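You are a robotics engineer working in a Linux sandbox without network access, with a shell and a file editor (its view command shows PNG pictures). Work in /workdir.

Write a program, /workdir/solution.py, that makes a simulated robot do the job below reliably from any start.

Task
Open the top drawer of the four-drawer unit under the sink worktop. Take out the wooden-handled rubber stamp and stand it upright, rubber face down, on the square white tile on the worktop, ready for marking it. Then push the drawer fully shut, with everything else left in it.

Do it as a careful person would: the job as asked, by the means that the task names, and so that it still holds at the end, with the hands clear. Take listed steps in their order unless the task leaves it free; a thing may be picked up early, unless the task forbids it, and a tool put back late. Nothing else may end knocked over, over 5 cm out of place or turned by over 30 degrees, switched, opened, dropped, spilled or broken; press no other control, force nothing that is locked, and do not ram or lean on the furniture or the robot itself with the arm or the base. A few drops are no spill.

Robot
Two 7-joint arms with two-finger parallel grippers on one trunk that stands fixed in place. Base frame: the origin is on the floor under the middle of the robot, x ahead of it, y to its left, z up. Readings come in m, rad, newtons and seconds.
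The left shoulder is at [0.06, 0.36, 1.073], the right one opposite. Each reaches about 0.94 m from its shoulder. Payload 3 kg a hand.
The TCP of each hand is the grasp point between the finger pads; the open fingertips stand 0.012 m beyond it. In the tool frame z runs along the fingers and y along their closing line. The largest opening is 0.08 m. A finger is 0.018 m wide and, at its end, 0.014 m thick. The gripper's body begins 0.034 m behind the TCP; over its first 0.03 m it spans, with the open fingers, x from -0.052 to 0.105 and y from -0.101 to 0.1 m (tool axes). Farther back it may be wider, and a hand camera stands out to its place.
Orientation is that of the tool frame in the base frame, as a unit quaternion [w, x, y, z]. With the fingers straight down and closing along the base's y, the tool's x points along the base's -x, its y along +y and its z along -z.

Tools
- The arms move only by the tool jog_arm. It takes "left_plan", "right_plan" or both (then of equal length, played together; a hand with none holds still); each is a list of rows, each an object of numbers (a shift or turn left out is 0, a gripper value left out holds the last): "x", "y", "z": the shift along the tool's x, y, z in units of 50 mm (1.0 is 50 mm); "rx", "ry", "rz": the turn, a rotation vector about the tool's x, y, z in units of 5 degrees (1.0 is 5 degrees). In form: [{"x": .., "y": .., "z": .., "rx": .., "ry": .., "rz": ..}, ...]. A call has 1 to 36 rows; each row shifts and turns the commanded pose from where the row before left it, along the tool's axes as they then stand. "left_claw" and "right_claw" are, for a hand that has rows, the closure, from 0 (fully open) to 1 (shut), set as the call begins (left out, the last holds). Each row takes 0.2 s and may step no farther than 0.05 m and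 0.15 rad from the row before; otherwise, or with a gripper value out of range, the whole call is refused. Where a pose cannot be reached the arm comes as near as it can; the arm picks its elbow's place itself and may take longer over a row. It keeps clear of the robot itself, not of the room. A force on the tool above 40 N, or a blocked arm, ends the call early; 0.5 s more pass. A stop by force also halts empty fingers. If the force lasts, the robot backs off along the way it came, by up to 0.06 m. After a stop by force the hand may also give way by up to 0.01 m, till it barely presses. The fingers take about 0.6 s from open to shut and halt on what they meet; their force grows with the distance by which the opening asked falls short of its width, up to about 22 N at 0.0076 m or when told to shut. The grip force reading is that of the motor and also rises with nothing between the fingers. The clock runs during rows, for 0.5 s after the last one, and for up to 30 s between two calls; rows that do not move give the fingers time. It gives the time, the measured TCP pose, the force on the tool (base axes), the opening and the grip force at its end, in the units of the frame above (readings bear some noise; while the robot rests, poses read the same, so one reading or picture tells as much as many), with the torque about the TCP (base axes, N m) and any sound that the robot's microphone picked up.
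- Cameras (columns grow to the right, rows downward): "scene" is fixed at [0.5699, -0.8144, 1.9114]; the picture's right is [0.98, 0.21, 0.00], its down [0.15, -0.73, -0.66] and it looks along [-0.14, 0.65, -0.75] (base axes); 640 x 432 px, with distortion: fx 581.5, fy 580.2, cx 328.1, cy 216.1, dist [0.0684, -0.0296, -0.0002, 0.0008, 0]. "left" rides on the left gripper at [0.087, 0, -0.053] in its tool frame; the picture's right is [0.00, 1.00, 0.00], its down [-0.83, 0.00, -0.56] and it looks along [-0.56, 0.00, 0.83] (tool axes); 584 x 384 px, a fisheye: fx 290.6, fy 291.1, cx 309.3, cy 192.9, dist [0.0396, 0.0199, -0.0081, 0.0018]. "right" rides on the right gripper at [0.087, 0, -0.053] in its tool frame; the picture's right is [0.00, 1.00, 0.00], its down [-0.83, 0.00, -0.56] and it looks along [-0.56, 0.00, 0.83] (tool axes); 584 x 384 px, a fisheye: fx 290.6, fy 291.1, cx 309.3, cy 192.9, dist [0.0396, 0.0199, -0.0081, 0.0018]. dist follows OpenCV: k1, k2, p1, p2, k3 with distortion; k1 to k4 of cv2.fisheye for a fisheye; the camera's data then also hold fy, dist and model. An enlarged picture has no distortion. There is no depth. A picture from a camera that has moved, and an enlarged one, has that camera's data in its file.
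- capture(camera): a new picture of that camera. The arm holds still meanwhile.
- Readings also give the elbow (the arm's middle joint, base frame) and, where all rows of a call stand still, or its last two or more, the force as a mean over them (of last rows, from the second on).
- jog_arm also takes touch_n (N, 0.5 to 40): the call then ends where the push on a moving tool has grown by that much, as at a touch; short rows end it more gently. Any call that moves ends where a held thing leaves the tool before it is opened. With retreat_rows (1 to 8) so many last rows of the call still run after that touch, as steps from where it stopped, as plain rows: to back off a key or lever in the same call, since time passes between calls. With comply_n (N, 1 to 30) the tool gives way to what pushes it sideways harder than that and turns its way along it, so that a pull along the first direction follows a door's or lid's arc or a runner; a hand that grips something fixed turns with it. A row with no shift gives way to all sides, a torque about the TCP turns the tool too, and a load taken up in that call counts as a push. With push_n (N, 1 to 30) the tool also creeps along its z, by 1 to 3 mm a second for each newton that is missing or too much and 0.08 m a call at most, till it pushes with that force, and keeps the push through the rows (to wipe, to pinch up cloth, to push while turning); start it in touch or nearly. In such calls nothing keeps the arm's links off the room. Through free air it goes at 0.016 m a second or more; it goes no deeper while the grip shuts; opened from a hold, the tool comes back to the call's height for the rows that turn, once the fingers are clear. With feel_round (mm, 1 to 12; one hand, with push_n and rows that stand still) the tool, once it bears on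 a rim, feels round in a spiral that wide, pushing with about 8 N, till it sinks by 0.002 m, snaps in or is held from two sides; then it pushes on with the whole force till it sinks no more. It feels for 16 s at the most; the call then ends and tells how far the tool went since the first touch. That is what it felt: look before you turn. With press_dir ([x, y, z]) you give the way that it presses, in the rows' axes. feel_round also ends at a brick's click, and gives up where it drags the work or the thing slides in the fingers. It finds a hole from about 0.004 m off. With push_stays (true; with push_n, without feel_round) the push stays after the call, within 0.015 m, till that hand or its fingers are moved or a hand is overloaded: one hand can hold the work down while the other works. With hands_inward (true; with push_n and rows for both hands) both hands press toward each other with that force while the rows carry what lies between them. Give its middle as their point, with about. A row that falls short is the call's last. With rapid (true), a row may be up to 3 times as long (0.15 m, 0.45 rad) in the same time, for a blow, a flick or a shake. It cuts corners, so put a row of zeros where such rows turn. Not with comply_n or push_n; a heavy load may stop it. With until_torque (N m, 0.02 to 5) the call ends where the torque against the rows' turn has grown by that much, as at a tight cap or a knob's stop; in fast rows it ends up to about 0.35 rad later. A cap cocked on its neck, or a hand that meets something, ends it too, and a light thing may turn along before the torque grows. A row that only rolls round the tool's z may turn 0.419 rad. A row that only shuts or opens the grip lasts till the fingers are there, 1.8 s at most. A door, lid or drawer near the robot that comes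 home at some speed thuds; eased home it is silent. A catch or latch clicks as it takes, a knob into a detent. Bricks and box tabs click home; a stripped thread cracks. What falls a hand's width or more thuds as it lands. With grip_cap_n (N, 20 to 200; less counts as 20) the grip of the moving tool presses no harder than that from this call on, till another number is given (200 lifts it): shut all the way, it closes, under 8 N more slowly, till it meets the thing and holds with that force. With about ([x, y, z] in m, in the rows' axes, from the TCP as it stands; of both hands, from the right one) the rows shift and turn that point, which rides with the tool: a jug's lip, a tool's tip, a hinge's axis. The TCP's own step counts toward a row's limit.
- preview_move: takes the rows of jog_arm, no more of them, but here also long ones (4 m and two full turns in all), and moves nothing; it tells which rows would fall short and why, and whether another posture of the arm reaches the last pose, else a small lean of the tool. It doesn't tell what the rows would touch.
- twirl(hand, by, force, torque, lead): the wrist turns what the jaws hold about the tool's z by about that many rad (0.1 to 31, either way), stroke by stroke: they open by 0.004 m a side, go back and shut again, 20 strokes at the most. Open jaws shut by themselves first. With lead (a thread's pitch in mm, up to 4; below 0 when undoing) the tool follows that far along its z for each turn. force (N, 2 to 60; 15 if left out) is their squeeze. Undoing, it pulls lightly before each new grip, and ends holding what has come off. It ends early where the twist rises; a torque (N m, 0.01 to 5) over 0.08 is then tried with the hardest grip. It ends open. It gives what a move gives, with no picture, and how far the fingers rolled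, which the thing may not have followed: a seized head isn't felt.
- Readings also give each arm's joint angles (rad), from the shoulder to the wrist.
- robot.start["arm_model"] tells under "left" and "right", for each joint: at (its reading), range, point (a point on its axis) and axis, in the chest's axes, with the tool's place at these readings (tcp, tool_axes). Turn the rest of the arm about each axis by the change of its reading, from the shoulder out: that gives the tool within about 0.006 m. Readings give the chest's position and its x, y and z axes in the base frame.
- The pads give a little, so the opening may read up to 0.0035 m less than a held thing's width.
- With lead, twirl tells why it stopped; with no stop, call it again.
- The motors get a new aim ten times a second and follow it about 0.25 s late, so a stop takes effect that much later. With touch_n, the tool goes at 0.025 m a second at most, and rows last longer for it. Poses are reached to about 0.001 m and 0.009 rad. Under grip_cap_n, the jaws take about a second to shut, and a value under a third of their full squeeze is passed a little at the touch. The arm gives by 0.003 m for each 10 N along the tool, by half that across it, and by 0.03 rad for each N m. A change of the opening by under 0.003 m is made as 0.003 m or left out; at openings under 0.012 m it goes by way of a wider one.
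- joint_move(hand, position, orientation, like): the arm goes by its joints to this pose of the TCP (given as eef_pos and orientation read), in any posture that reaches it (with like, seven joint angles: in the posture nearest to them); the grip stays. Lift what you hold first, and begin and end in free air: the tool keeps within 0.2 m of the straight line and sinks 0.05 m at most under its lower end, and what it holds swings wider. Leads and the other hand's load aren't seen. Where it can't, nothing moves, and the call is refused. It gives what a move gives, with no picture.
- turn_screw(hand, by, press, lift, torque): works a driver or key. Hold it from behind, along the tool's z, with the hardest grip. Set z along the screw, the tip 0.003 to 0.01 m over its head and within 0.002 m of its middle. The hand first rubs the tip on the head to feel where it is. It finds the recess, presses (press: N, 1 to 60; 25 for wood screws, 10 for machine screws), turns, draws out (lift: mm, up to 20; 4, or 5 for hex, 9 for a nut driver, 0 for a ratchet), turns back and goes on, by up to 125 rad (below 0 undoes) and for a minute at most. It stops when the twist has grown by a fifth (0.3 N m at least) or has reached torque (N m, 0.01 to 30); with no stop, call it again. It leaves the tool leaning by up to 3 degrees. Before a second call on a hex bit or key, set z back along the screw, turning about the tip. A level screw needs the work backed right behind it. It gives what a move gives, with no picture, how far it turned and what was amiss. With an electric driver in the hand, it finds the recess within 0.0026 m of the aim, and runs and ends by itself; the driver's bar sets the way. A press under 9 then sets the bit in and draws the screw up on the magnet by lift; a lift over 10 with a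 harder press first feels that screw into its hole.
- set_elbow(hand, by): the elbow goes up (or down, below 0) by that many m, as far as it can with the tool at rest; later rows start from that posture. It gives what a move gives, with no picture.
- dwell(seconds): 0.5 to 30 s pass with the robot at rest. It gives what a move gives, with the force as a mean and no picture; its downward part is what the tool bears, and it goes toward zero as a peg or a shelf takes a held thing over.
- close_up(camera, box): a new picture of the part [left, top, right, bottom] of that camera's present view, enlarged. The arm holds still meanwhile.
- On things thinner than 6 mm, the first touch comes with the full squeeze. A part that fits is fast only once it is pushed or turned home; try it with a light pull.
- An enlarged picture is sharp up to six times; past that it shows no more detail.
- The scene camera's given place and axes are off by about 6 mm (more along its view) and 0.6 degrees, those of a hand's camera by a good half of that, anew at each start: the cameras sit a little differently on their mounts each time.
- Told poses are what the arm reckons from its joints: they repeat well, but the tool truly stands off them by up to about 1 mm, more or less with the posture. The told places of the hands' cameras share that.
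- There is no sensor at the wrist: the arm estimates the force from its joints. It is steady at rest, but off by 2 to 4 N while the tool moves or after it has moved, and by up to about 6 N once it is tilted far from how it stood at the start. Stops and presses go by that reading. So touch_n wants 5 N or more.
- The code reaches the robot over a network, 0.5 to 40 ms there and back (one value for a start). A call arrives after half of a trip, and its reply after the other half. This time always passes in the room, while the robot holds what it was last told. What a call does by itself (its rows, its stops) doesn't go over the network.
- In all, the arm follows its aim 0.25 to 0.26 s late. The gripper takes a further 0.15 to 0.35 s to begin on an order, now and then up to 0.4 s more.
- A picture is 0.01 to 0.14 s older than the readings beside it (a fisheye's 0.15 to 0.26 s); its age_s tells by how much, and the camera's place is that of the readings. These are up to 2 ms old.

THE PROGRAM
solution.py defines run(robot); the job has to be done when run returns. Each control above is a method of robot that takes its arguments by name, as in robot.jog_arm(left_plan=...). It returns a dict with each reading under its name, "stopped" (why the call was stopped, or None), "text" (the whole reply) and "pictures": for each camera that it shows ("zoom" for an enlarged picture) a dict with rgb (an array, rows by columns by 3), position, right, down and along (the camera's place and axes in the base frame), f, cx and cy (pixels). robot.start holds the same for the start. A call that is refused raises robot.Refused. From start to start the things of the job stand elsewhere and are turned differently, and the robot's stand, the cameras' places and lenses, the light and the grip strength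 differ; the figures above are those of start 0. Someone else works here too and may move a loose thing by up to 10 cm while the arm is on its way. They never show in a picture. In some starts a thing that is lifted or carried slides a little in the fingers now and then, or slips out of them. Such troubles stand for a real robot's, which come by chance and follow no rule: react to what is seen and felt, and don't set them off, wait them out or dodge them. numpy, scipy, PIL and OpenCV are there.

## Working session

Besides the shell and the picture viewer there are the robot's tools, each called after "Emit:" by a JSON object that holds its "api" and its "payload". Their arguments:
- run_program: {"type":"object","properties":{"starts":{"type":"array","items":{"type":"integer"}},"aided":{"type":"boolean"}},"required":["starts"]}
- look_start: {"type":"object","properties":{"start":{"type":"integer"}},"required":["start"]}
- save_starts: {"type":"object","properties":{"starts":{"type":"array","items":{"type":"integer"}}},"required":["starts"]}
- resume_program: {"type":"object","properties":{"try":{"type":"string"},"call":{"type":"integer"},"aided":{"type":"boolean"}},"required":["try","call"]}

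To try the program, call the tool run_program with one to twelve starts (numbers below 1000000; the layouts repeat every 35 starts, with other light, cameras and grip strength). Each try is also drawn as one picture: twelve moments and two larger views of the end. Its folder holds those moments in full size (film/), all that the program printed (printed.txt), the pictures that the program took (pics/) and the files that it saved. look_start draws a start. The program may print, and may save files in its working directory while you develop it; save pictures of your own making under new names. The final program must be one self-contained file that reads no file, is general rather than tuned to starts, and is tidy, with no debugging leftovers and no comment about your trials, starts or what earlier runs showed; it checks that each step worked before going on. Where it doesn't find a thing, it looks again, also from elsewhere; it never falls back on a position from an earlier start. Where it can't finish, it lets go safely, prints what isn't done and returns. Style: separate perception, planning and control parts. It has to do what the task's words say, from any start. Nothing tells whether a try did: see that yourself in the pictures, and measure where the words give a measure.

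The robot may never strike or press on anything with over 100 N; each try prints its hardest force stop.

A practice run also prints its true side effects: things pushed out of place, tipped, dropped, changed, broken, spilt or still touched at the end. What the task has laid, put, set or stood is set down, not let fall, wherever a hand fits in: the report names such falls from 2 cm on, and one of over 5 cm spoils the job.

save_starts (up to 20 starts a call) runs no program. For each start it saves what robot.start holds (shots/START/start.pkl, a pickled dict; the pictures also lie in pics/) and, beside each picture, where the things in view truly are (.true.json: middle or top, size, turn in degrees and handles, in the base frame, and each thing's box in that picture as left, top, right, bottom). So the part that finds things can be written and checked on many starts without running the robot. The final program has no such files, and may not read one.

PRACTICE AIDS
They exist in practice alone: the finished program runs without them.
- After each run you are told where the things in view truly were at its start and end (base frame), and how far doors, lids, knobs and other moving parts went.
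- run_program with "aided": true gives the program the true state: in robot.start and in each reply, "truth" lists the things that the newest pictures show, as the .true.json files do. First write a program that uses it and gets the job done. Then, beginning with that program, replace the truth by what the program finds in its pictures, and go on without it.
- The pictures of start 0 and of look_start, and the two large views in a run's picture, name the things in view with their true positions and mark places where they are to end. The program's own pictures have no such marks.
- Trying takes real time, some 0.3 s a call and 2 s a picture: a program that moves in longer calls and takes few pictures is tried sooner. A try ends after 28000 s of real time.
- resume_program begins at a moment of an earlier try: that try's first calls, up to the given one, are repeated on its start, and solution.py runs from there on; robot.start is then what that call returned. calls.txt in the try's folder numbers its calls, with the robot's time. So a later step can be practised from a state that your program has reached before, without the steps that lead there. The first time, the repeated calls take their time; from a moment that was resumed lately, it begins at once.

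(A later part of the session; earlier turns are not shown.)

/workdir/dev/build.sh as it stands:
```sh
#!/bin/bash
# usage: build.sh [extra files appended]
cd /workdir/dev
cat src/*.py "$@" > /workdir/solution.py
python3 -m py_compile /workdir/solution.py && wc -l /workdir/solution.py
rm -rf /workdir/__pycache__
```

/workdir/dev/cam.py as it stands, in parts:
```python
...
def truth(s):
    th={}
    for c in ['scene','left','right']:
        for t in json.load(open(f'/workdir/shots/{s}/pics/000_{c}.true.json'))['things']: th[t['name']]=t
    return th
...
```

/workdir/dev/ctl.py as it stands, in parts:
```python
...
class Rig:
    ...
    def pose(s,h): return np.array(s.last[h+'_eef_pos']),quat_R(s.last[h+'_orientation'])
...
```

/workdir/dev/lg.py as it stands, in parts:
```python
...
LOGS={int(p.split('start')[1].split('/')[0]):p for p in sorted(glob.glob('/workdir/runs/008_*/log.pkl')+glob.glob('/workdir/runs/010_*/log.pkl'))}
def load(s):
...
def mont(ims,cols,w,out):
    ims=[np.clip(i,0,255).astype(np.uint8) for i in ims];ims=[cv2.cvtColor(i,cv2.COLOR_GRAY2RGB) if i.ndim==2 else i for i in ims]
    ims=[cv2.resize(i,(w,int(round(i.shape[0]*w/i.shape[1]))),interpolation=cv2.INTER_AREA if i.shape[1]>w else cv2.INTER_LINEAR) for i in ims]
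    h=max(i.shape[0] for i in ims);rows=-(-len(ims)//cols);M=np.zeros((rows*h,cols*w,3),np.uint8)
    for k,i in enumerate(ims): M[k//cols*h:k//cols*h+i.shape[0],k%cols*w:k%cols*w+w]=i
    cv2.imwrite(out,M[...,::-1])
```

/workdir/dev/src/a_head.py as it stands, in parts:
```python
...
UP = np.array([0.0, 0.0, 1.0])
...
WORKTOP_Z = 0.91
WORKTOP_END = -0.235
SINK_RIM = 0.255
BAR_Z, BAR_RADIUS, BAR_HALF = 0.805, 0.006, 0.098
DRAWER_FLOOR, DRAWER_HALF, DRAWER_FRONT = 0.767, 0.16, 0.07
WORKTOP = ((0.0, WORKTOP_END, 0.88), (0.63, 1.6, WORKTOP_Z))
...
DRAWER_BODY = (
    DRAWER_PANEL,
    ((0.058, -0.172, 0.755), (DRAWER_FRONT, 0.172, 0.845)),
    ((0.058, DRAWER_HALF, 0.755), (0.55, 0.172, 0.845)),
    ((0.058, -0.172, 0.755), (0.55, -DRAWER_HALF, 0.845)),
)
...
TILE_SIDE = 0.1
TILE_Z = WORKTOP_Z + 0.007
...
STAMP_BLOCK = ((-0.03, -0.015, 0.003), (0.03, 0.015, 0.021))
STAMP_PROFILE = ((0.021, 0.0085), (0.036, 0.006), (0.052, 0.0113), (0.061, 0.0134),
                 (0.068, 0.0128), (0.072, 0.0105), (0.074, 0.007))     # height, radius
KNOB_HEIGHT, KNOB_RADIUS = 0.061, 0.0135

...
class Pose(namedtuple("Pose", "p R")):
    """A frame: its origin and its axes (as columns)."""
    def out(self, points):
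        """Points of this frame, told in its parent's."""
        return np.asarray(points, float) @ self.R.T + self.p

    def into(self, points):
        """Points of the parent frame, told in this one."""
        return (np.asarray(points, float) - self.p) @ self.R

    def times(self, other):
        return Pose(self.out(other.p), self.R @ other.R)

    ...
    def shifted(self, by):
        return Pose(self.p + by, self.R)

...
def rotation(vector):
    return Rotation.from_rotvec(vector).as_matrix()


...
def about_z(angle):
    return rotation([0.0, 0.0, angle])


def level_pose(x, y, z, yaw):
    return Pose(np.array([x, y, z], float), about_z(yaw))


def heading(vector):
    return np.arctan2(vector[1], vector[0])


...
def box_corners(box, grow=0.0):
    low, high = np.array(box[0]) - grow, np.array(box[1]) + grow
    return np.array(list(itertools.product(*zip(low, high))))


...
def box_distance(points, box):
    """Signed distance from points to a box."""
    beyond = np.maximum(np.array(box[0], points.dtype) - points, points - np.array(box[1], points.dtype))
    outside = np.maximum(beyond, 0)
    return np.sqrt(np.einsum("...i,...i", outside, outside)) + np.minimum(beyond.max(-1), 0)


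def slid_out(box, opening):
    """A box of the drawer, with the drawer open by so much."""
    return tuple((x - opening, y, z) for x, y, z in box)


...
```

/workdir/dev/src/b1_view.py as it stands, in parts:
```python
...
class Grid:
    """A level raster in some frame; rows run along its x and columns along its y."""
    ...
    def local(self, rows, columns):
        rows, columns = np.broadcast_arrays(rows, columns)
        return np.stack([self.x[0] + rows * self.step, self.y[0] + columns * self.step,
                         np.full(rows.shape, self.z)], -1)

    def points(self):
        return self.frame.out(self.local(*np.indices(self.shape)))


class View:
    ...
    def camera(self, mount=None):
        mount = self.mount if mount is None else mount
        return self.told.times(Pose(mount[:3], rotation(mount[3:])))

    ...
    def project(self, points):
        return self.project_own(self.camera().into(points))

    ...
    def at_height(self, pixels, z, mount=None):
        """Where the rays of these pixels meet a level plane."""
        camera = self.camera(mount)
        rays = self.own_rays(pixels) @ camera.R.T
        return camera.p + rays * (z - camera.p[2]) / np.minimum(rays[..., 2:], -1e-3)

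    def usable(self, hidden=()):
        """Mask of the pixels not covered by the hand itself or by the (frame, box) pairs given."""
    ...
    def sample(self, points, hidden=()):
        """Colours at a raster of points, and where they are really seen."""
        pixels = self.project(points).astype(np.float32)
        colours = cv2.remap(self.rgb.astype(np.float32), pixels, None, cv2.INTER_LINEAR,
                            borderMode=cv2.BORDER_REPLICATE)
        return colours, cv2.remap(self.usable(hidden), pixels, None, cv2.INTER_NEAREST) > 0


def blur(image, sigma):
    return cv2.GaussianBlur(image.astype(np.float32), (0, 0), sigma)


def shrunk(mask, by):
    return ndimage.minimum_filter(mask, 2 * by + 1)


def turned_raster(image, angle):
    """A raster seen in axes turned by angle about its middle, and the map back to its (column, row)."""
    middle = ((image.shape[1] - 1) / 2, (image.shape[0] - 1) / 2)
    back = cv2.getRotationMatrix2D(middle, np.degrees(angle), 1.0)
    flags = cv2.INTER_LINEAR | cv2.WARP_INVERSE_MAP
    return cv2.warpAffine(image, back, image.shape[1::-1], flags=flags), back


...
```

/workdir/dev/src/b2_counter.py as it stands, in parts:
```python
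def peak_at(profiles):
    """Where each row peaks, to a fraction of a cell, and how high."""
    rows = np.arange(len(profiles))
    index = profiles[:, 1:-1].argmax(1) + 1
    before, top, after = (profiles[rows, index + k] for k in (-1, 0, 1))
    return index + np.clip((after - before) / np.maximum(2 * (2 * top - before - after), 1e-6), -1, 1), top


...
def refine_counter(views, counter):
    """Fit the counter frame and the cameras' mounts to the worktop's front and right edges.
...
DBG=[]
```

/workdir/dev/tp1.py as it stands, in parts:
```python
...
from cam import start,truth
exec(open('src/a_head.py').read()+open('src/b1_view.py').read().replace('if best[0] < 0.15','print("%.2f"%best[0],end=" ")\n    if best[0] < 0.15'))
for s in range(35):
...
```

View /tmp/m.png

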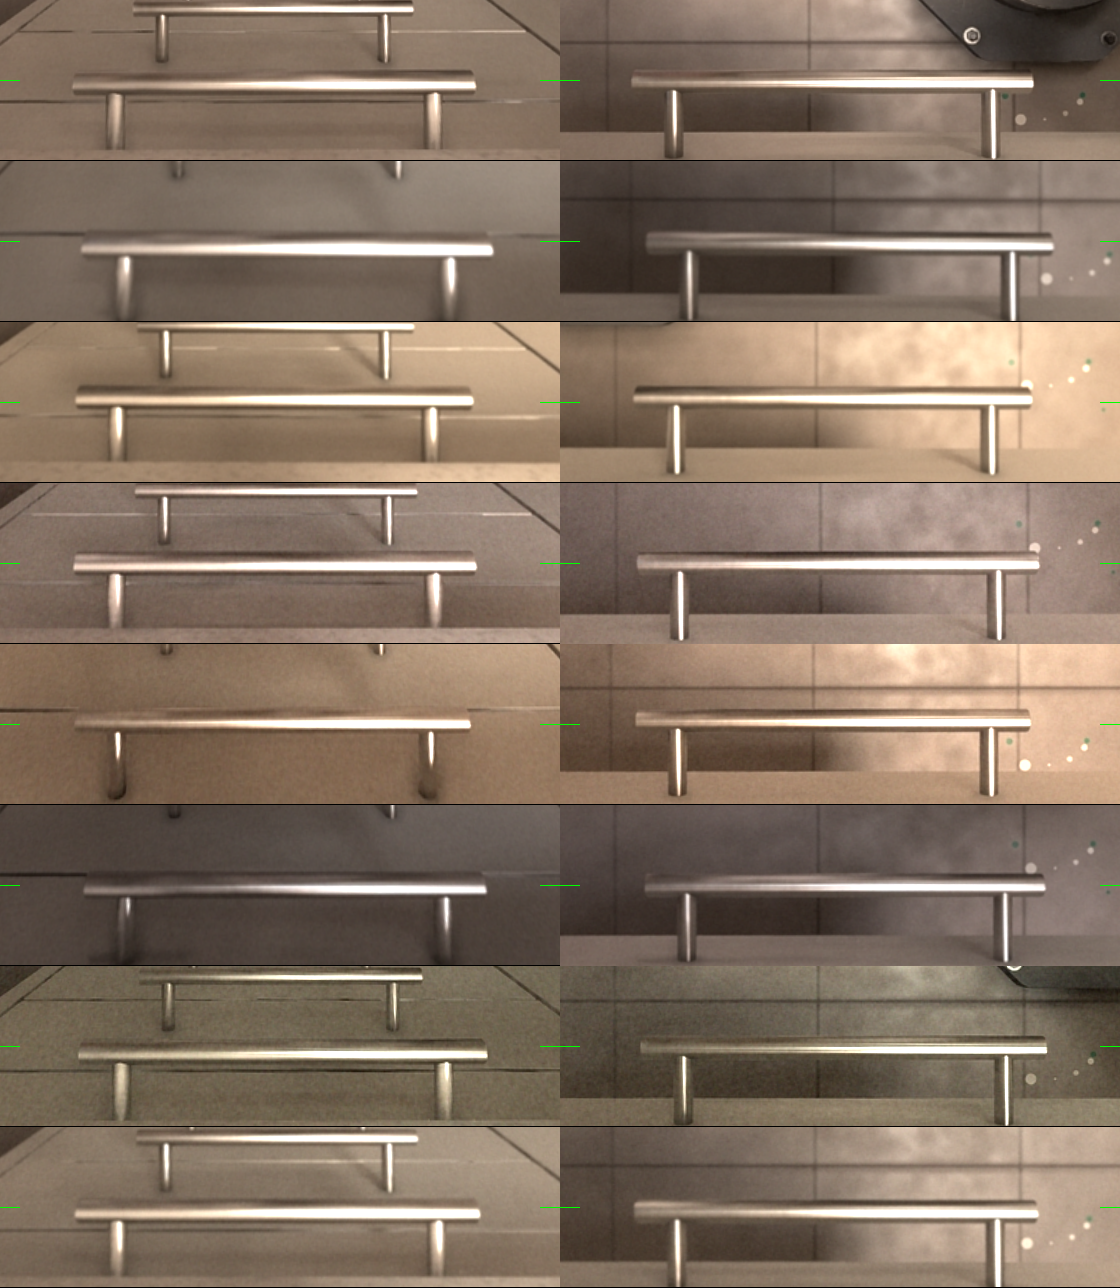

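```bash
cd /workdir/dev && cat > src/b3_things.py <<'EOF'
def find_opening(view, counter, about):
    """How far the drawer is out, from its handle's bright side near that opening; or None."""
    grid = Grid(counter, (-about - 0.06, min(-about + 0.06, 0.02)), (-0.135, 0.135), BAR_Z, 0.0005)
    colours, seen = view.sample(grid.points())
    drop = -np.gradient(blur(np.log(colours.mean(2) + 10), 1.5), axis=0) * shrunk(seen, 4)

    def across(near, far):
        return drop[:, (np.abs(grid.y) >= near) & (np.abs(grid.y) < far)].mean(1)

    middle = across(0.0, 0.06)
    score = np.minimum(middle, 2 * across(0.086, BAR_HALF - 0.003)) - np.maximum(across(0.11, 0.135), 0)
    if score.max() < 0.02:
        return None
    index, _ = peak_at((middle * (np.abs(grid.x - grid.x[score.argmax()]) < 0.002))[None])
    DBG.append(score.max())
    return BAR_RADIUS - grid.local(index[0], 0)[0]


def find_tile(views, counter, xs, ys, hidden=()):
    """The pose of the tile's top, if its middle lies within these ranges of the counter frame; or None."""
    step, side = 0.002, int(round(TILE_SIDE / 0.002))
    half = np.hypot(np.ptp(xs), np.ptp(ys)) / 2 + 0.075
    grid = Grid(counter, np.mean(xs) + [-half, half], np.mean(ys) + [-half, half], TILE_Z, step)
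    slopes, weight = np.zeros((2, *grid.shape), np.float32), np.zeros(grid.shape, np.float32)
    plain = np.zeros(grid.shape, np.float32)
    for view in views:
        colours, seen = view.sample(grid.points(), hidden)
        seen = shrunk(seen, 2)
        slope = np.array(np.gradient(blur(np.log(colours.mean(2) + 10), 0.6)))
        steepness = np.hypot(*slope)
        slopes += slope / np.hypot(steepness, 0.015) * seen
        plain += ((steepness < 0.012) & (colours.min(2) > 0.55 * colours.max(2)) & (colours.max(2) > 70)) * seen
        weight += seen
    slopes, plain = slopes / np.maximum(weight, 1), plain / np.maximum(weight, 1)
    seen = (weight > 0).astype(np.float32)
    cells = grid.local(*np.indices(grid.shape))
    allowed = ((np.abs(cells[..., 0] - np.mean(xs)) <= np.ptp(xs) / 2)
               & (np.abs(cells[..., 1] - np.mean(ys)) <= np.ptp(ys) / 2)).astype(np.float32)
    best = (0.0, None)
    for yaw in np.radians(np.arange(0, 90, 2.0)):
        c, s = np.cos(yaw), np.sin(yaw)
        layers = np.dstack([c * slopes[0] + s * slopes[1], c * slopes[1] - s * slopes[0], seen, allowed])
        layers, back = turned_raster(layers.astype(np.float32), yaw)
        sides = []
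        for axis, size in enumerate(((side - 4, 1), (1, side - 4))):
            share = cv2.blur(layers[..., 2], size)
            edge = np.abs(cv2.blur(layers[..., axis], size)) / np.maximum(share, 0.4)
            edge = np.maximum(ndimage.maximum_filter1d(edge, 2, axis), 0.3 * (1 - share / 0.4))
            sides += [np.roll(edge, shift, axis) for shift in (side // 2, -side // 2)]
        inner = (side - 14, side - 14)
        face = cv2.blur(turned_raster(plain, yaw)[0], inner) / np.maximum(cv2.blur(layers[..., 2], inner), 0.25)
        score = np.prod(np.array(sides) + 0.05, axis=0) ** 0.25 * face ** 2 * (layers[..., 3] > 0.5)
        row, column = np.unravel_index(score.argmax(), score.shape)
        if score[row, column] > best[0]:
            best = (score[row, column], level_pose(*grid.local(*(back @ [column, row, 1])[::-1]), yaw))
    DBG.append(best[0])
    return counter.times(best[1]) if best[0] > 0.0 else None

EOF
./build.sh; cat > t9.py <<'EOF'
from lg import *
for s in LOGS:
    log=load(s);c=refine_counter(log['survey'],log['counter']);T=truth(s)['blank tile'];o=[]
    for k,a in(('bar0',0),('bar1',log['T']['top worktop drawer']['now'])):
        if k in log: o.append('%.1f (%.3f)'%(1000*(find_opening(log[k],c,a)-a),DBG[-1]))
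    def terr(t): return '%4.1f/%2.0f/%.2f'%(1000*np.linalg.norm((t.p-T['centre'])[:2]),(np.degrees(heading(t.R[:,0]))-T['yaw']+45)%90-45,DBG[-1])
    t0=time.time();t=find_tile(log['survey'],c,np.array([0,.5]),np.array([-.25,.25]));t1=time.time()
    print(s,o,terr(t),'%.1fs'%(t1-t0),'|',*[terr(find_tile([v],c,np.array([0,.5]),np.array([-.25,.25]))) for v in log['survey']])
EOF
python3 t9.py
```

```text
833 /workdir/solution.py
0 ['1.4 (0.199)', '2.6 (0.220)']  3.2/-0/0.97 0.8s |  3.2/-0/1.00  6.4/-0/0.99  2.5/-0/0.96  5.0/-0/0.97  3.2/-0/1.00  2.6/-0/1.01
9 ['4.2 (0.216)', '5.1 (0.238)']  8.5/ 1/0.73 0.8s |  5.4/ 1/0.59  2.6/ 1/0.93  3.4/ 1/0.96  6.5/ 1/0.98  7.1/ 1/0.96  4.6/ 1/0.77
12 ['2.5 (0.207)']  4.1/ 1/0.86 0.8s |  3.4/ 1/0.78  4.6/-1/1.00  3.8/ 1/0.97  5.0/ 1/0.76  6.9/ 1/1.01  5.4/ 1/1.01
15 ['-0.3 (0.219)', '2.5 (0.210)']  3.6/-1/0.91 0.7s |  2.6/ 1/0.96  2.1/ 1/0.94  2.6/ 1/0.93  4.4/ 1/0.97  3.2/-1/0.98  3.6/-1/0.93
16 ['-0.6 (0.174)', '2.1 (0.154)'] 13.2/ 0/0.96 0.7s | 13.2/ 0/0.99 15.2/ 0/0.99 15.2/ 0/0.98  5.1/-2/0.55 13.5/ 0/1.00 11.5/ 0/1.00
18 ['0.5 (0.198)', '1.0 (0.177)']  3.3/-2/0.69 0.8s |  3.2/-0/0.97  3.3/-2/1.00  6.1/-2/0.99 221.1/-2/0.50  4.6/-0/0.83  0.5/-0/0.81
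3 ['2.0 (0.190)', '3.1 (0.198)']  3.8/ 1/0.98 0.7s |  4.4/ 1/1.01  3.8/ 1/1.00  3.8/ 1/1.00  3.8/ 1/0.98  4.4/ 1/0.99  3.8/-1/1.00
5 ['4.8 (0.207)', '5.5 (0.192)'] 11.3/-0/0.75 0.8s |  9.8/-0/0.98 13.0/-0/0.93  7.2/-0/0.94  4.8/-0/1.01  2.8/-0/1.01  4.8/-0/1.01
6 ['2.4 (0.235)', '3.3 (0.215)']  1.3/ 1/0.48 0.7s |  2.3/ 1/0.46  2.3/ 1/0.54  4.1/ 1/0.55 202.8/ 7/0.49  4.1/ 1/0.79  0.7/ 1/0.83
7 ['-0.1 (0.220)']  0.9/ 1/0.97 0.7s |  1.7/-1/1.01  1.6/ 1/1.02  1.6/ 1/1.02  2.7/ 1/1.02  0.9/ 1/1.00  0.9/ 1/1.00
```

```bash
cd /workdir/dev && cat > t8.py <<'EOF'
from lg import *
ims=[]
for s in (16,6,9,18):
    log=load(s);c=refine_counter(log['survey'],log['counter']);T=truth(s)['blank tile'];F=level_pose(*T['centre'][:2],0,np.radians(T['yaw']))
    for v in log['survey']:
        g=Grid(F,(-0.09,0.09),(-0.09,0.09),TILE_Z,0.0006);col,seen=v.sample(g.points());m=np.median(col);col=(col-m)*2+170
        for a in(67,233):
            for b in(67,233): cv2.circle(col,(a,b),2,(255,0,0),-1)
        ims.append(col*(0.5+0.5*seen[...,None]))
mont(ims,6,280,'/tmp/m.png')
EOF
python3 t8.py
```

```text
(no output)
```

View /tmp/m.png

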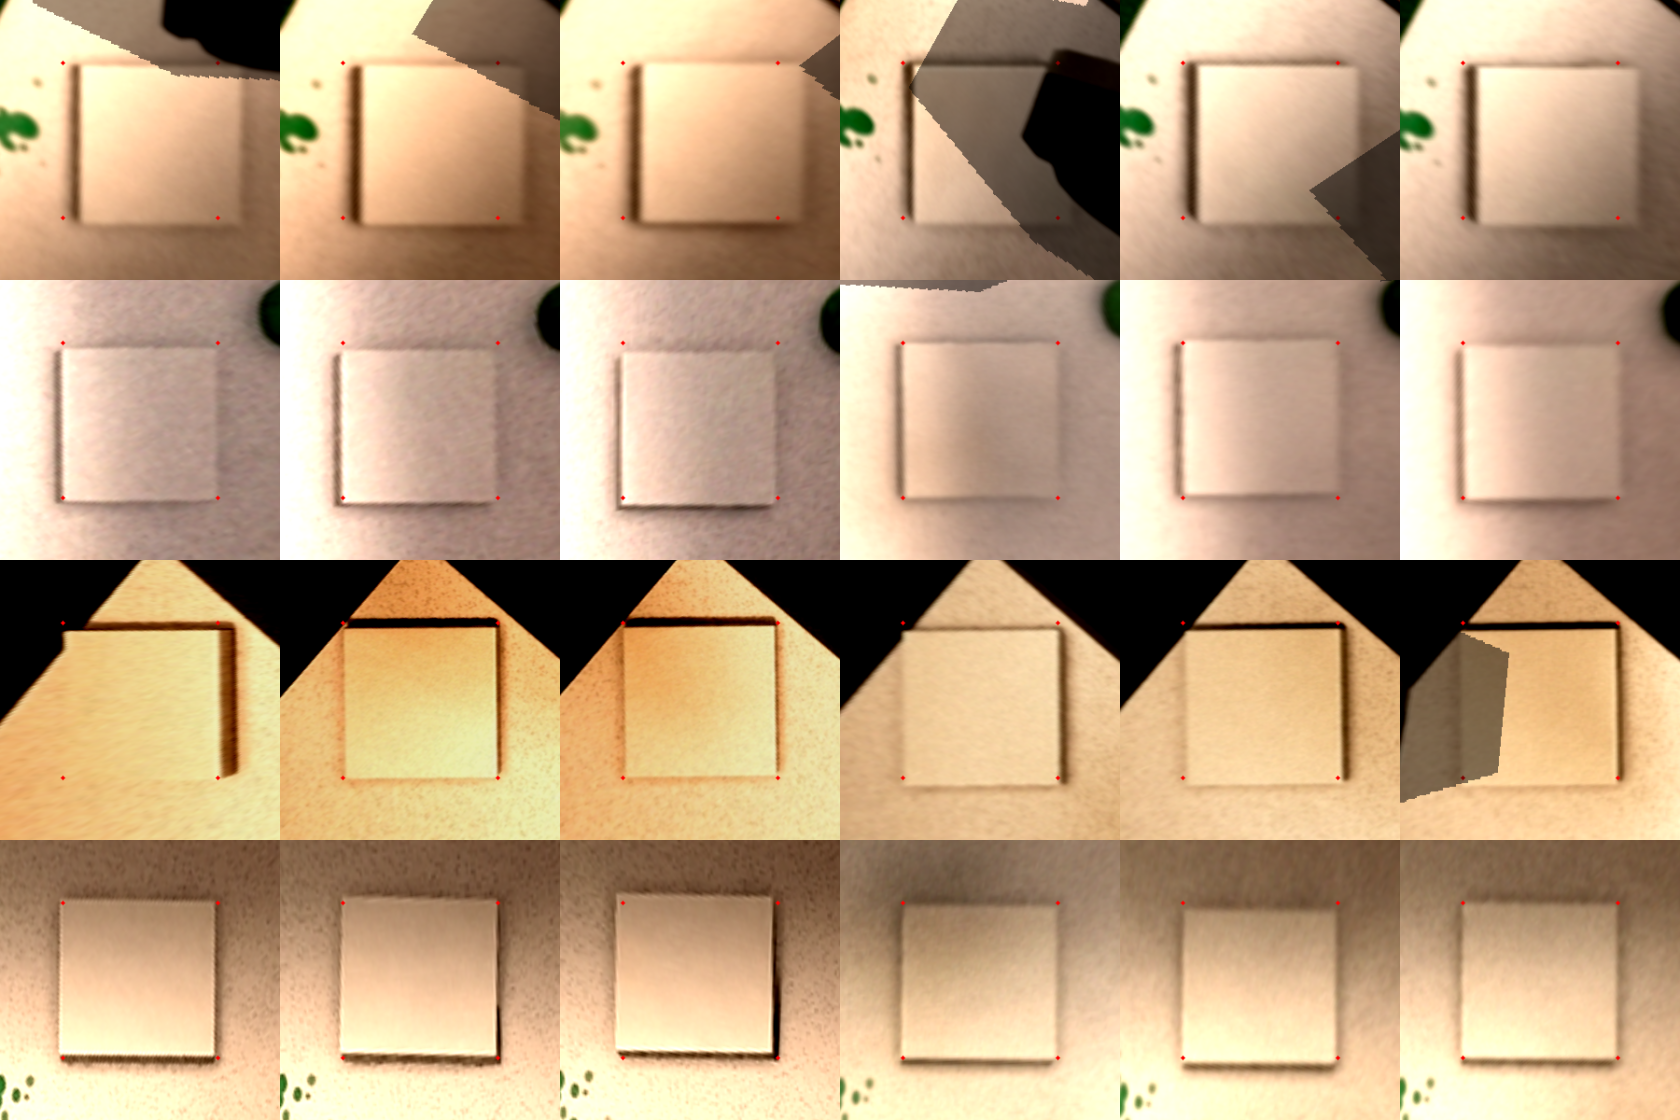

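```bash
cd /workdir/dev && python3 - <<'EOF'
p='src/b3_things.py';s=open(p).read()
s=s[:s.index('def find_tile')]+'''def find_tile(views, counter, xs, ys, hidden=()):
    """The pose of the tile's top, if its middle lies in these ranges of the counter frame; or None.

    The tile is a plain, pale square that is brighter than what lies just outside its sides.
    """
    step = 0.002
    side = round(TILE_SIDE / step)
    middle, size = np.mean([xs, ys], 1), np.ptp([xs, ys], axis=1)
    half = np.linalg.norm(size) / 2 + 0.075
    grid = Grid(counter, middle[0] + [-half, half], middle[1] + [-half, half], TILE_Z, step)
    layers, weight = np.zeros((*grid.shape, 3), np.float32), np.zeros((*grid.shape, 1), np.float32)
    for view in views:
        colours, seen = view.sample(grid.points(), hidden)
        slope = np.dstack(np.gradient(blur(np.log(colours.mean(2) + 10), 0.7)))
        slope -= blur(np.clip(slope, -0.02, 0.02), 5)
        steepness = np.linalg.norm(slope, axis=2)
        plain = (steepness < 0.02) & (colours.min(2) > 0.45 * colours.max(2)) & (colours.max(2) > 70)
        seen = shrunk(seen, 2)[..., None]
        layers += np.dstack([slope / (steepness[..., None] + 0.012), plain]) * seen
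        weight += seen
    allowed = (np.abs(grid.local(*np.indices(grid.shape))[..., :2] - middle) <= size / 2).all(2)
    layers = np.dstack([layers / np.maximum(weight, 1), weight > 0, allowed]).astype(np.float32)
    best = (0.0, None)
    for yaw in np.radians(np.arange(0, 90, 2.0)):
        turned, back = turned_raster(layers[..., :4], yaw)
        slopes, plain, seen = turned[..., :2] @ about_z(yaw)[:2, :2], turned[..., 2], turned[..., 3]
        inner = (side - 9, side - 9)
        score = (cv2.blur(plain, inner) / np.maximum(cv2.blur(seen, inner), 0.25)) ** 4
        for axis, along in enumerate(((side - 3, 1), (1, side - 3))):
            share = cv2.blur(seen, along)
            rise = cv2.blur(slopes[..., axis], along) / np.maximum(share, 0.3)
            for sign in (1, -1):
                edge = np.maximum(sign * rise, 0) + 0.15 * np.maximum(1 - share / 0.3, 0) + 0.02
                score *= np.roll(edge, sign * side // 2, axis) ** 0.25
        score *= turned_raster(layers[..., 4], yaw)[0]
        row, column = np.unravel_index(score.argmax(), score.shape)
        if score[row, column] > best[0]:
            best = (score[row, column], level_pose(*grid.local(*(back @ [column, row, 1])[::-1]), yaw))
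    DBG.append(best[0])
    return counter.times(best[1]) if best[0] > 0.0 else None


class Clutter:
    """What stands on the worktop, as columns: all space that no view shows to be empty."""

    STEP = 0.01

    def __init__(self, views, counter):
        grid = Grid(counter, (-0.1, 0.7), (WORKTOP_END - 0.1, SINK_RIM + 0.1), WORKTOP_Z, 0.002)
        self.low = np.array([-0.2, WORKTOP_END - 0.2, WORKTOP_Z])
        cells = self.low + self.STEP * np.moveaxis(np.indices((84, 90, 45)), 0, -1)
        on_top = box_distance(cells * [1, 1, 0], ((0.01, WORKTOP_END + 0.01, -1), (0.62, SINK_RIM, 1))) <= 0
        empty = ~on_top
        for view in views:
            eye = counter.into(view.camera().p)
            below = cells[..., 2] < eye[2] - 0.05
            ground = eye + (cells[below] - eye) * (eye[2] - WORKTOP_Z) / (eye[2] - cells[below][:, 2:])
            index = (ground[:, :2] - [grid.x[0], grid.y[0]]) / grid.step
            empty[below] |= ndimage.map_coordinates(self.bare(view, grid), index.T, order=0)
        filled = np.cumprod(~empty, axis=2).astype(bool)
        self.height = self.STEP * filled.sum(2)
        filled[..., 0] = False
        self.distances = ndimage.distance_transform_edt(~filled) * self.STEP

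    @staticmethod
    def bare(view, grid):
        """Where a view shows the worktop itself, or the tile."""
        colours, seen = view.sample(grid.points())
        on_top = box_distance(grid.local(*np.indices(grid.shape)), WORKTOP) < 1e-6
        seen = shrunk(seen & on_top, 1)
        grey = blur(colours.mean(2), 1.0)
        around = ndimage.grey_closing(grey * seen, 55)
        tint = colours / (colours.sum(2, keepdims=True) + 1)
        usual = np.median(tint[seen], axis=0) if seen.any() else 0
        return seen & (grey > 0.87 * around) & (grey > 70) & (np.linalg.norm(tint - usual, axis=2) < 0.07)

    def distance(self, local):
        """Distance from points of the counter frame to the clutter."""
        index = np.moveaxis((local - self.low) / self.STEP, -1, 0)
        return ndimage.map_coordinates(self.distances, index, order=1, cval=1.0) - self.STEP / 2

'''
open(p,'w').write(s)
EOF
./build.sh; python3 t9.py; cat > t10.py <<'EOF'
from lg import *
ims=[]
for s in (0,16,5,6,9):
    log=load(s);c=refine_counter(log['survey'],log['counter']);t=time.time();cl=Clutter(log['survey'],c);print(time.time()-t)
    g=Grid(c,(-0.1, 0.7), (WORKTOP_END - 0.1, SINK_RIM + 0.1), WORKTOP_Z, 0.002)
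    for v in log['survey'][::2]:
        col,seen=v.sample(g.points());b=Clutter.bare(v,g);col[...,2]=np.where(b,col[...,2],255);ims.append(col)
    h=cl.height[10:,10:80];ims.append(cv2.resize(cv2.applyColorMap(np.clip(h/0.2*255,0,255).astype(np.uint8),cv2.COLORMAP_JET)[...,::-1],None,fx=5,fy=5,interpolation=0))
mont(ims,8,220,'/tmp/m.png')
EOF
python3 t10.py
```

```text
874 /workdir/solution.py
0 ['1.4 (0.199)', '2.6 (0.220)']  2.2/-2/0.56 1.0s |  2.6/-0/0.61  3.2/-0/0.75  0.6/-0/0.65  3.2/-0/0.62  2.2/-2/0.62  2.0/-2/0.63
9 ['4.2 (0.216)', '5.1 (0.238)']  4.6/ 1/0.45 1.1s |  4.6/ 1/0.34  1.8/-3/0.33  0.8/-1/0.34  4.6/ 1/0.73  5.4/ 1/0.79  4.6/ 1/0.57
12 ['2.5 (0.207)']  5.4/ 1/0.73 0.9s |  4.5/-1/0.67  5.4/ 1/0.82  6.5/ 1/0.77  3.4/ 1/0.83  5.8/ 1/0.85  5.6/ 1/0.84
15 ['-0.3 (0.219)', '2.5 (0.210)']  2.1/ 1/0.65 1.1s |  1.2/-1/0.74  1.2/-1/0.69  1.2/-1/0.72  4.4/ 1/0.79  2.1/ 1/0.77  2.6/ 1/0.68
16 ['-0.6 (0.174)', '2.1 (0.154)'] 13.5/ 0/0.74 1.0s | 13.5/ 0/0.80 15.4/ 0/0.77 15.2/ 0/0.77 102.3/-36/0.33 11.5/ 0/0.82 12.2/ 0/0.80
18 ['0.5 (0.198)', '1.0 (0.177)']  2.0/-2/0.63 1.0s |  3.3/-2/0.89  2.0/-2/0.89  6.1/-2/0.90  0.8/-2/0.85  4.3/-2/0.83  0.8/-2/0.85
3 ['2.0 (0.190)', '3.1 (0.198)']  1.8/-1/0.77 1.0s |  3.8/ 1/0.85  1.8/ 1/0.83  2.5/ 1/0.83  1.8/ 1/0.79  1.8/ 1/0.81  2.5/ 1/0.84
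5 ['4.8 (0.207)', '5.5 (0.192)']  2.9/-0/0.38 1.1s |  7.6/-0/0.49  9.5/-0/0.55  9.5/-0/0.44  2.9/-0/0.82  2.8/-0/0.81  2.8/-0/0.82
6 ['2.4 (0.235)', '3.3 (0.215)']  2.3/ 1/0.60 1.0s |  2.3/ 1/0.79  4.1/ 1/0.79  5.4/-1/0.77  0.7/ 1/0.76  2.2/ 1/0.78  2.0/ 1/0.77
7 ['-0.1 (0.220)']  1.3/-1/0.74 1.0s |  1.6/ 1/0.85  1.3/-1/0.74  3.2/-1/0.74  0.9/ 1/0.86  1.3/-1/0.82  0.9/ 1/0.77
0.3753218650817871
0.37986302375793457
0.39183855056762695
0.40529894828796387
0.3388247489929199
```

View /tmp/m.png

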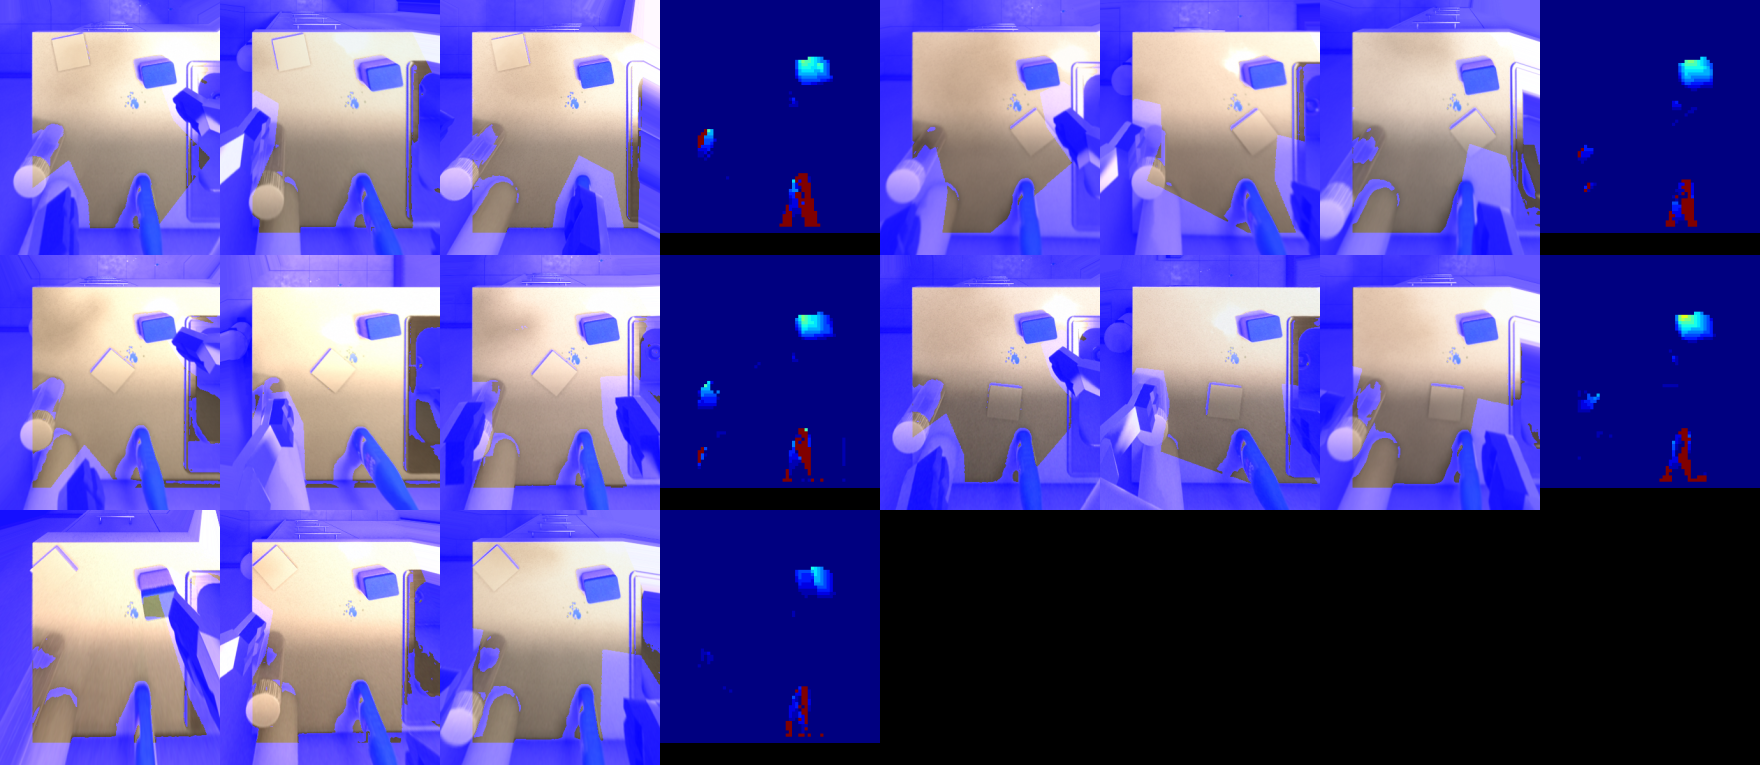

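```bash
cd /workdir/dev && cat > t11.py <<'EOF'
from lg import *
ims=[]
for s in LOGS:
    log=load(s)
    if 'drawer' not in log: continue
    c=refine_counter(log['survey'],log['counter']);v=log['drawer'];T=log['T']['rubber stamp'];u,w=v.project(np.array(T['centre'])).astype(int)
    rgb=v.rgb.astype(np.float32);g=rgb.mean(2);sel=(g>np.percentile(g,55))&(rgb.max(2)<250);wh=np.median(rgb[sel]/g[sel][:,None],0)
    b=rgb/wh;o=(b[...,0]-b[...,2])/(b[...,0]+b[...,2]+20);hue=(b[...,1]-b[...,2])/np.maximum(b[...,0]-b[...,2],1)
    sl=np.s_[max(w-70,0):w+70,max(u-70,0):u+70];m=o[sl]>0.15
    print(s,wh,np.percentile(o[sl][m],[25,50,75,95]),np.percentile(hue[sl][m],[5,25,50,75,95]),np.percentile(g[sl],[2,5,50,90]))
    ims+=[v.rgb[sl],np.clip(o[sl]*500,0,255)]
mont(ims,8,220,'/tmp/m.png')
EOF
python3 t11.py
```

```text
0 [1.1175 0.9964 0.8861] [0.1998 0.2122 0.2448 0.3321] [0.52   0.5525 0.5712 0.5889 0.6096] [ 46.      56.6667 196.3333 240.    ]
9 [1.1687 0.9912 0.8377] [0.1996 0.2264 0.2569 0.3408] [0.4889 0.5451 0.57   0.5881 0.622 ] [ 53.3333  71.3167 245.     249.6667]
15 [1.0966 1.0283 0.8773] [0.2401 0.2655 0.2945 0.3213] [0.5449 0.5689 0.5839 0.5969 0.6191] [ 49.6667  62.     213.3333 238.6667]
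16 [1.0802 0.9964 0.9227] [0.26   0.276  0.2827 0.2935] [0.5198 0.5553 0.5705 0.577  0.5859] [ 51.6667  65.     200.6667 218.    ]
18 [1.1022 1.0054 0.8919] [0.222  0.2617 0.3071 0.326 ] [0.4929 0.5368 0.5545 0.5677 0.585 ] [ 46.6667  72.3333 201.6667 224.3333]
3 [1.0758 0.9857 0.9394] [0.2139 0.2267 0.259  0.3057] [0.4835 0.5231 0.5481 0.5662 0.5817] [ 32.      37.     124.5    183.3333]
5 [1.1549 1.0049 0.839 ] [0.2026 0.2334 0.2716 0.314 ] [0.4972 0.5304 0.5525 0.5751 0.6043] [ 32.66    41.6667 103.6667 225.    ]
6 [1.1084 0.9899 0.9024] [0.2072 0.2449 0.2805 0.3019] [0.4931 0.5458 0.5619 0.5762 0.5985] [ 54.3333  74.     197.3333 245.3333]
```

View /tmp/m.png

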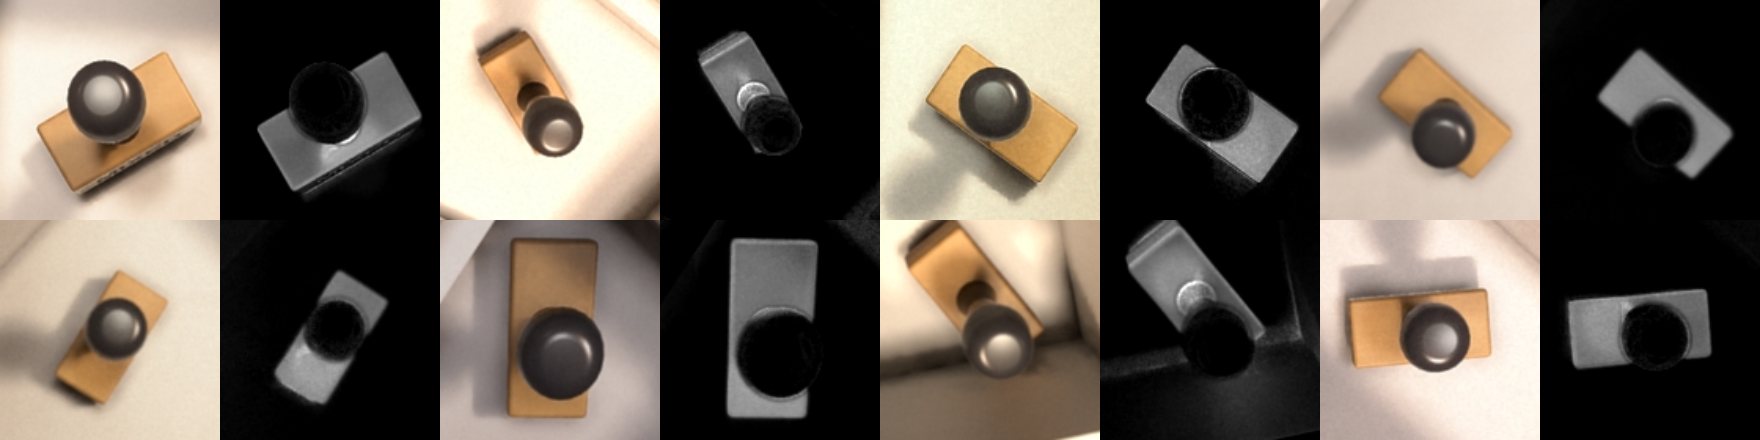

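```bash
cd /workdir/dev && python3 - <<'EOF'
p='src/a_head.py';s=open(p).read()
a=s.index('STAMP_PROFILE');b=s.index('KNOB_HEIGHT')
s=s[:a]+'''STAMP_HANDLE = ((0.025, 0.0075), (0.031, 0.0062), (0.037, 0.0062), (0.044, 0.0082),
                (0.052, 0.0112), (0.061, 0.0135))     # as balls: height, radius
'''+s[b:]
open(p,'w').write(s)
EOF
cat > src/b4_stamp.py <<'EOF'
def stamp_colours(colours, white):
    """How much each pixel looks like the stamp's orange block, and like its dark handle (0 to 1)."""
    red, green, blue = np.moveaxis(colours / white, -1, 0)
    warmth = (red - blue) / (red + blue + 20)
    hue = (green - blue) / np.maximum(red - blue, 1)
    orange = np.clip((warmth - 0.07) / 0.1, 0, 1) * np.clip((0.27 - np.abs(hue - 0.54)) / 0.08, 0, 1)
    grey = (red + green + blue) / 3
    neutral = np.abs(warmth) + np.abs(green - (red + blue) / 2) / (grey + 10) < 0.2
    dull = ndimage.grey_opening(grey, 15)       # without the gloss on the knob
    dark = np.clip((0.62 - dull / np.percentile(grey, 70)) / 0.2, 0, 1) * neutral
    return orange, dark * (1 - orange)


def white_of(view):
    """The tint that white things have in a view."""
    colours = view.rgb[view.usable() > 0].astype(np.float32) + 1
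    colours = colours[colours.max(1) < 252]
    grey = colours.mean(1, keepdims=True)
    return np.median((colours / grey)[grey[:, 0] >= np.percentile(grey, 60)], axis=0)


class StampPicture:
    """The part of a view round one place, to compare drawings of the stamp with."""

    SIZE, CELL = 220, 0.0008
    CORNERS = box_corners(STAMP_BLOCK)
    WOODEN_FACES = ((2, 1), (0, 0), (0, 1))     # the others bear the rubber and the label

    def __init__(self, view, place, hidden=()):
        camera = view.camera()
        toward = camera.into(place)
        turn = Rotation.align_vectors([toward], [UP])[0].as_matrix()
        self.eye = Pose(camera.p, camera.R @ turn)
        self.focal = np.linalg.norm(toward) / self.CELL
        self.place = place
        colours, seen = view.sample(self.eye.p + self.rays(np.dstack(np.indices((self.SIZE,) * 2)[::-1])),
                                    [part for part in hidden if self.covers(*part)])
        self.seen = seen.astype(np.float32)
        self.orange, self.dark = stamp_colours(colours, white_of(view))
        self.gain = np.dstack([(self.orange - 0.5) * seen, 0.6 * (self.dark - 0.4) * seen]).astype(np.float32)

    def rays(self, cells):
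        flat = (np.asarray(cells, float) - self.SIZE / 2) / self.focal
        return np.concatenate([flat, np.ones_like(flat[..., :1])], -1) @ self.eye.R.T

    def covers(self, frame, box):
        """Whether a box stands between the camera and the place's surroundings."""
        ends = self.place + box_corners(((-0.03, -0.03, 0.0), (0.03, 0.03, 0.0)))
        ends = ends[box_distance(frame.into(np.linspace(ends, self.place, 8)), box).min(0) > 0]
        return len(ends) > 0 and box_distance(frame.into(np.linspace(ends, self.eye.p, 80)), box).min() < 0

    def draw(self, stamp):
        """Masks of the bare wood, the handle and the whole block, for a stamp at that pose."""
        def cells(points):
            local = self.eye.into(stamp.out(points))
            return np.round(16 * (local[:, :2] / local[:, 2:] * self.focal + self.SIZE / 2)).astype(np.int32), local[:, 2]

        wood, handle, block = np.zeros((3, self.SIZE, self.SIZE), np.uint8)
        eye = stamp.into(self.eye.p)
        corners, _ = cells(self.CORNERS)
        cv2.fillConvexPoly(block, cv2.convexHull(corners), 1, shift=4)
        for axis, end in self.WOODEN_FACES:
            level = STAMP_BLOCK[end][axis]
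            if (eye[axis] > level) == end:
                cv2.fillConvexPoly(wood, cv2.convexHull(corners[self.CORNERS[:, axis] == level]), 1, shift=4)
        heights, radii = np.array(STAMP_HANDLE).T
        for centre, depth, radius in zip(*cells(np.outer(heights, UP)), radii):
            cv2.circle(handle, centre.tolist(), int(16 * radius * self.focal / depth), 1, -1, shift=4)
        if eye[2] > STAMP_BLOCK[1][2]:
            return wood > handle, handle > 0, block > handle
        return wood > 0, handle > block, block > 0

    def template(self, stamp):
        wood, handle, block = self.draw(stamp)
        return np.dstack([np.maximum(wood, 0.3 * block), handle]).astype(np.float32)

    def score(self, stamp):
        return float(np.vdot(self.template(stamp), self.gain))

    def slide(self, stamp):
        """The best score for the stamp moved across its support, and its pose then."""
        reach = 32
        scores = cv2.matchTemplate(self.gain, self.template(stamp)[reach:-reach, reach:-reach], cv2.TM_CCORR)
        _, best, _, corner = cv2.minMaxLoc(scores)
        ray = self.rays(np.array(corner) - reach + self.SIZE / 2)
        return best, stamp.shifted(self.eye.p + ray * (self.place[2] - self.eye.p[2]) / ray[2] - self.place)

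    def agreement(self, stamp):
        """How fully the picture bears out this pose, from 0 to 1."""
        wood, handle, block = (mask * self.seen for mask in self.draw(stamp))
        stray = self.orange * self.seen * ndimage.maximum_filter(block, 25) * (1 - block) * (1 - handle)
        found = np.vdot(np.maximum(wood, block * self.orange), self.orange)
        expected = np.maximum(wood, block * self.orange).sum() + stray.sum()
        return min(found / max(expected, 500), 0.4 + np.vdot(handle, self.dark) / max(handle.sum(), 200))


def resting_poses(place, support):
    """The ways the stamp can rest on a level support with its block's middle over a place."""
    ways = ((np.eye(3), 12), (rotation([np.pi / 2, 0, 0]), 24),
            (rotation([0, np.pi / 2, 0]), 24), (rotation([0, np.radians(111), 0]), 24))
    for axes, count in ways:
        depth = max(-(box_corners(STAMP_BLOCK) @ axes.T)[:, 2].min(), 0.0)
        for yaw in np.radians(15) * np.arange(count):
            turn = about_z(yaw) @ axes
            yield Pose(np.r_[(place - turn @ np.mean(STAMP_BLOCK, 0))[:2], support + depth], turn)


def fit_stamp(pictures, stamp, resting=True):
    """The pose near this one that suits the pictures best, and its score.

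    A resting stamp only slides and turns on its support.
    """
    moves = np.eye(6)[[0, 1, 5]] if resting else np.eye(6)
    best = sum(picture.score(stamp) for picture in pictures)
    for step in (0.003, 0.0015, 0.0007, 0.0003):
        for _ in range(12):
            before = best
            for move in np.vstack([moves, -moves]) * step:
                pivot, turn = stamp.out(np.mean(STAMP_BLOCK, 0)), rotation(move[3:] / 0.035)
                moved = Pose(pivot + move[:3] + turn @ (stamp.p - pivot), turn @ stamp.R)
                score = sum(picture.score(moved) for picture in pictures)
                if score > best:
                    best, stamp = score, moved
            if best == before:
                break
    return best, stamp


def find_stamp(view, support_at, hidden=()):
    """The stamp's pose in a view, and how well it agrees with the picture; or (None, 0).

    support_at tells for a pixel the height of the surface that it shows, or None.
    """
    orange = stamp_colours(blur(view.rgb, 1.0), white_of(view))[0] * view.usable() > 0.6
    _, _, sizes, centres = cv2.connectedComponentsWithStats(orange.astype(np.uint8))
    best = (None, 0.0)
    for blob in 1 + np.argsort(-sizes[1:, cv2.CC_STAT_AREA])[:5]:
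        support = support_at(centres[blob])
        if support is None:
            continue
        place = view.at_height(centres[blob], support + 0.018)
        area = sizes[blob, cv2.CC_STAT_AREA] * (np.linalg.norm(place - view.camera().p) / view.focal[0]) ** 2
        if area < 1e-4:
            continue
        picture = StampPicture(view, place, hidden)
        guesses = sorted((picture.slide(pose) for pose in resting_poses(place, support)), key=lambda g: -g[0])
        _, stamp = max((fit_stamp([picture], pose) for _, pose in guesses[:4]), key=lambda fit: fit[0])
        if picture.agreement(stamp) > best[1]:
            best = (stamp, picture.agreement(stamp))
    return best

EOF
./build.sh; cat > t12.py <<'EOF'
from lg import *
ims=[]
def overlay(v,st,hid=()):
    P=StampPicture(v,st.out([0,0,.012]),hid);col,_=v.sample(P.eye.p+P.rays(np.dstack(np.indices((P.SIZE,)*2)[::-1])));col=col*(0.5+0.5*P.seen[...,None]);col=cv2.resize(col,None,fx=2,fy=2)
    for m,c in zip(P.draw(st)[:2],((0,0,255),(0,255,0))):
        cs,_=cv2.findContours(cv2.resize(m.astype(np.uint8),None,fx=2,fy=2,interpolation=0),cv2.RETR_LIST,1);cv2.drawContours(col,cs,-1,c,1)
    return col[60:-60,60:-60]
if __name__=='__main__':
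  for s in LOGS:
    log=load(s)
    if 'drawer' not in log: continue
    c=refine_counter(log['survey'],log['counter']);T=log['T']['rubber stamp'];L=log['T']['top worktop drawer']['now']
    hid=[(c,slid_out(b,L)) for b in DRAWER_BODY]+[(c,WORKTOP)]
    for k in('drawer','bar1'):
        v=log[k];t=time.time();st,a=find_stamp(v,lambda p:DRAWER_FLOOR,hid)
        if st is None: print(s,k,None);continue
        print(s,k,'%.2f'%a,np.round(1000*(st.p-T['centre'])[:2],1),'%.0f'%((np.degrees(heading(st.R[:,0]))-T['yaw']+90)%180-90),'up %.2f'%st.R[2,2],'%.1fs'%(time.time()-t));ims.append(overlay(v,st,hid))
  mont(ims,8,220,'/tmp/m.png')
EOF
python3 t12.py
```

```text
1025 /workdir/solution.py
0 drawer 0.90 [ 1.4 -0.4] -0 up 1.00 0.5s
0 bar1 None
9 drawer 0.86 [ 2.2 -4.7] 4 up 1.00 1.3s
9 bar1 0.94 [-6.2 -1.5] -0 up 1.00 0.4s
15 drawer 0.93 [1.6 2.5] -1 up 1.00 1.3s
15 bar1 0.71 [-3.9  1.9] -1 up 1.00 0.4s
16 drawer 0.94 [ 8.1 -1.3] -0 up 1.00 0.8s
16 bar1 0.91 [6.8 3.3] 2 up 1.00 0.4s
18 drawer 0.91 [ 1.7 -1.4] -0 up 1.00 1.3s
18 bar1 0.92 [0.4 1.4] -7 up 1.00 0.5s
3 drawer 0.88 [ 3.  -1.4] 1 up 1.00 0.5s
3 bar1 None
5 drawer 0.85 [-3.5 -4.2] -3 up 1.00 0.4s
5 bar1 0.43 [ 9.8 -9.8] -87 up 0.00 0.5s
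6 drawer 0.89 [ 2.1 -1.4] 0 up 1.00 0.5s
6 bar1 0.87 [ 0.4 -2.3] 3 up 1.00 0.5s
```

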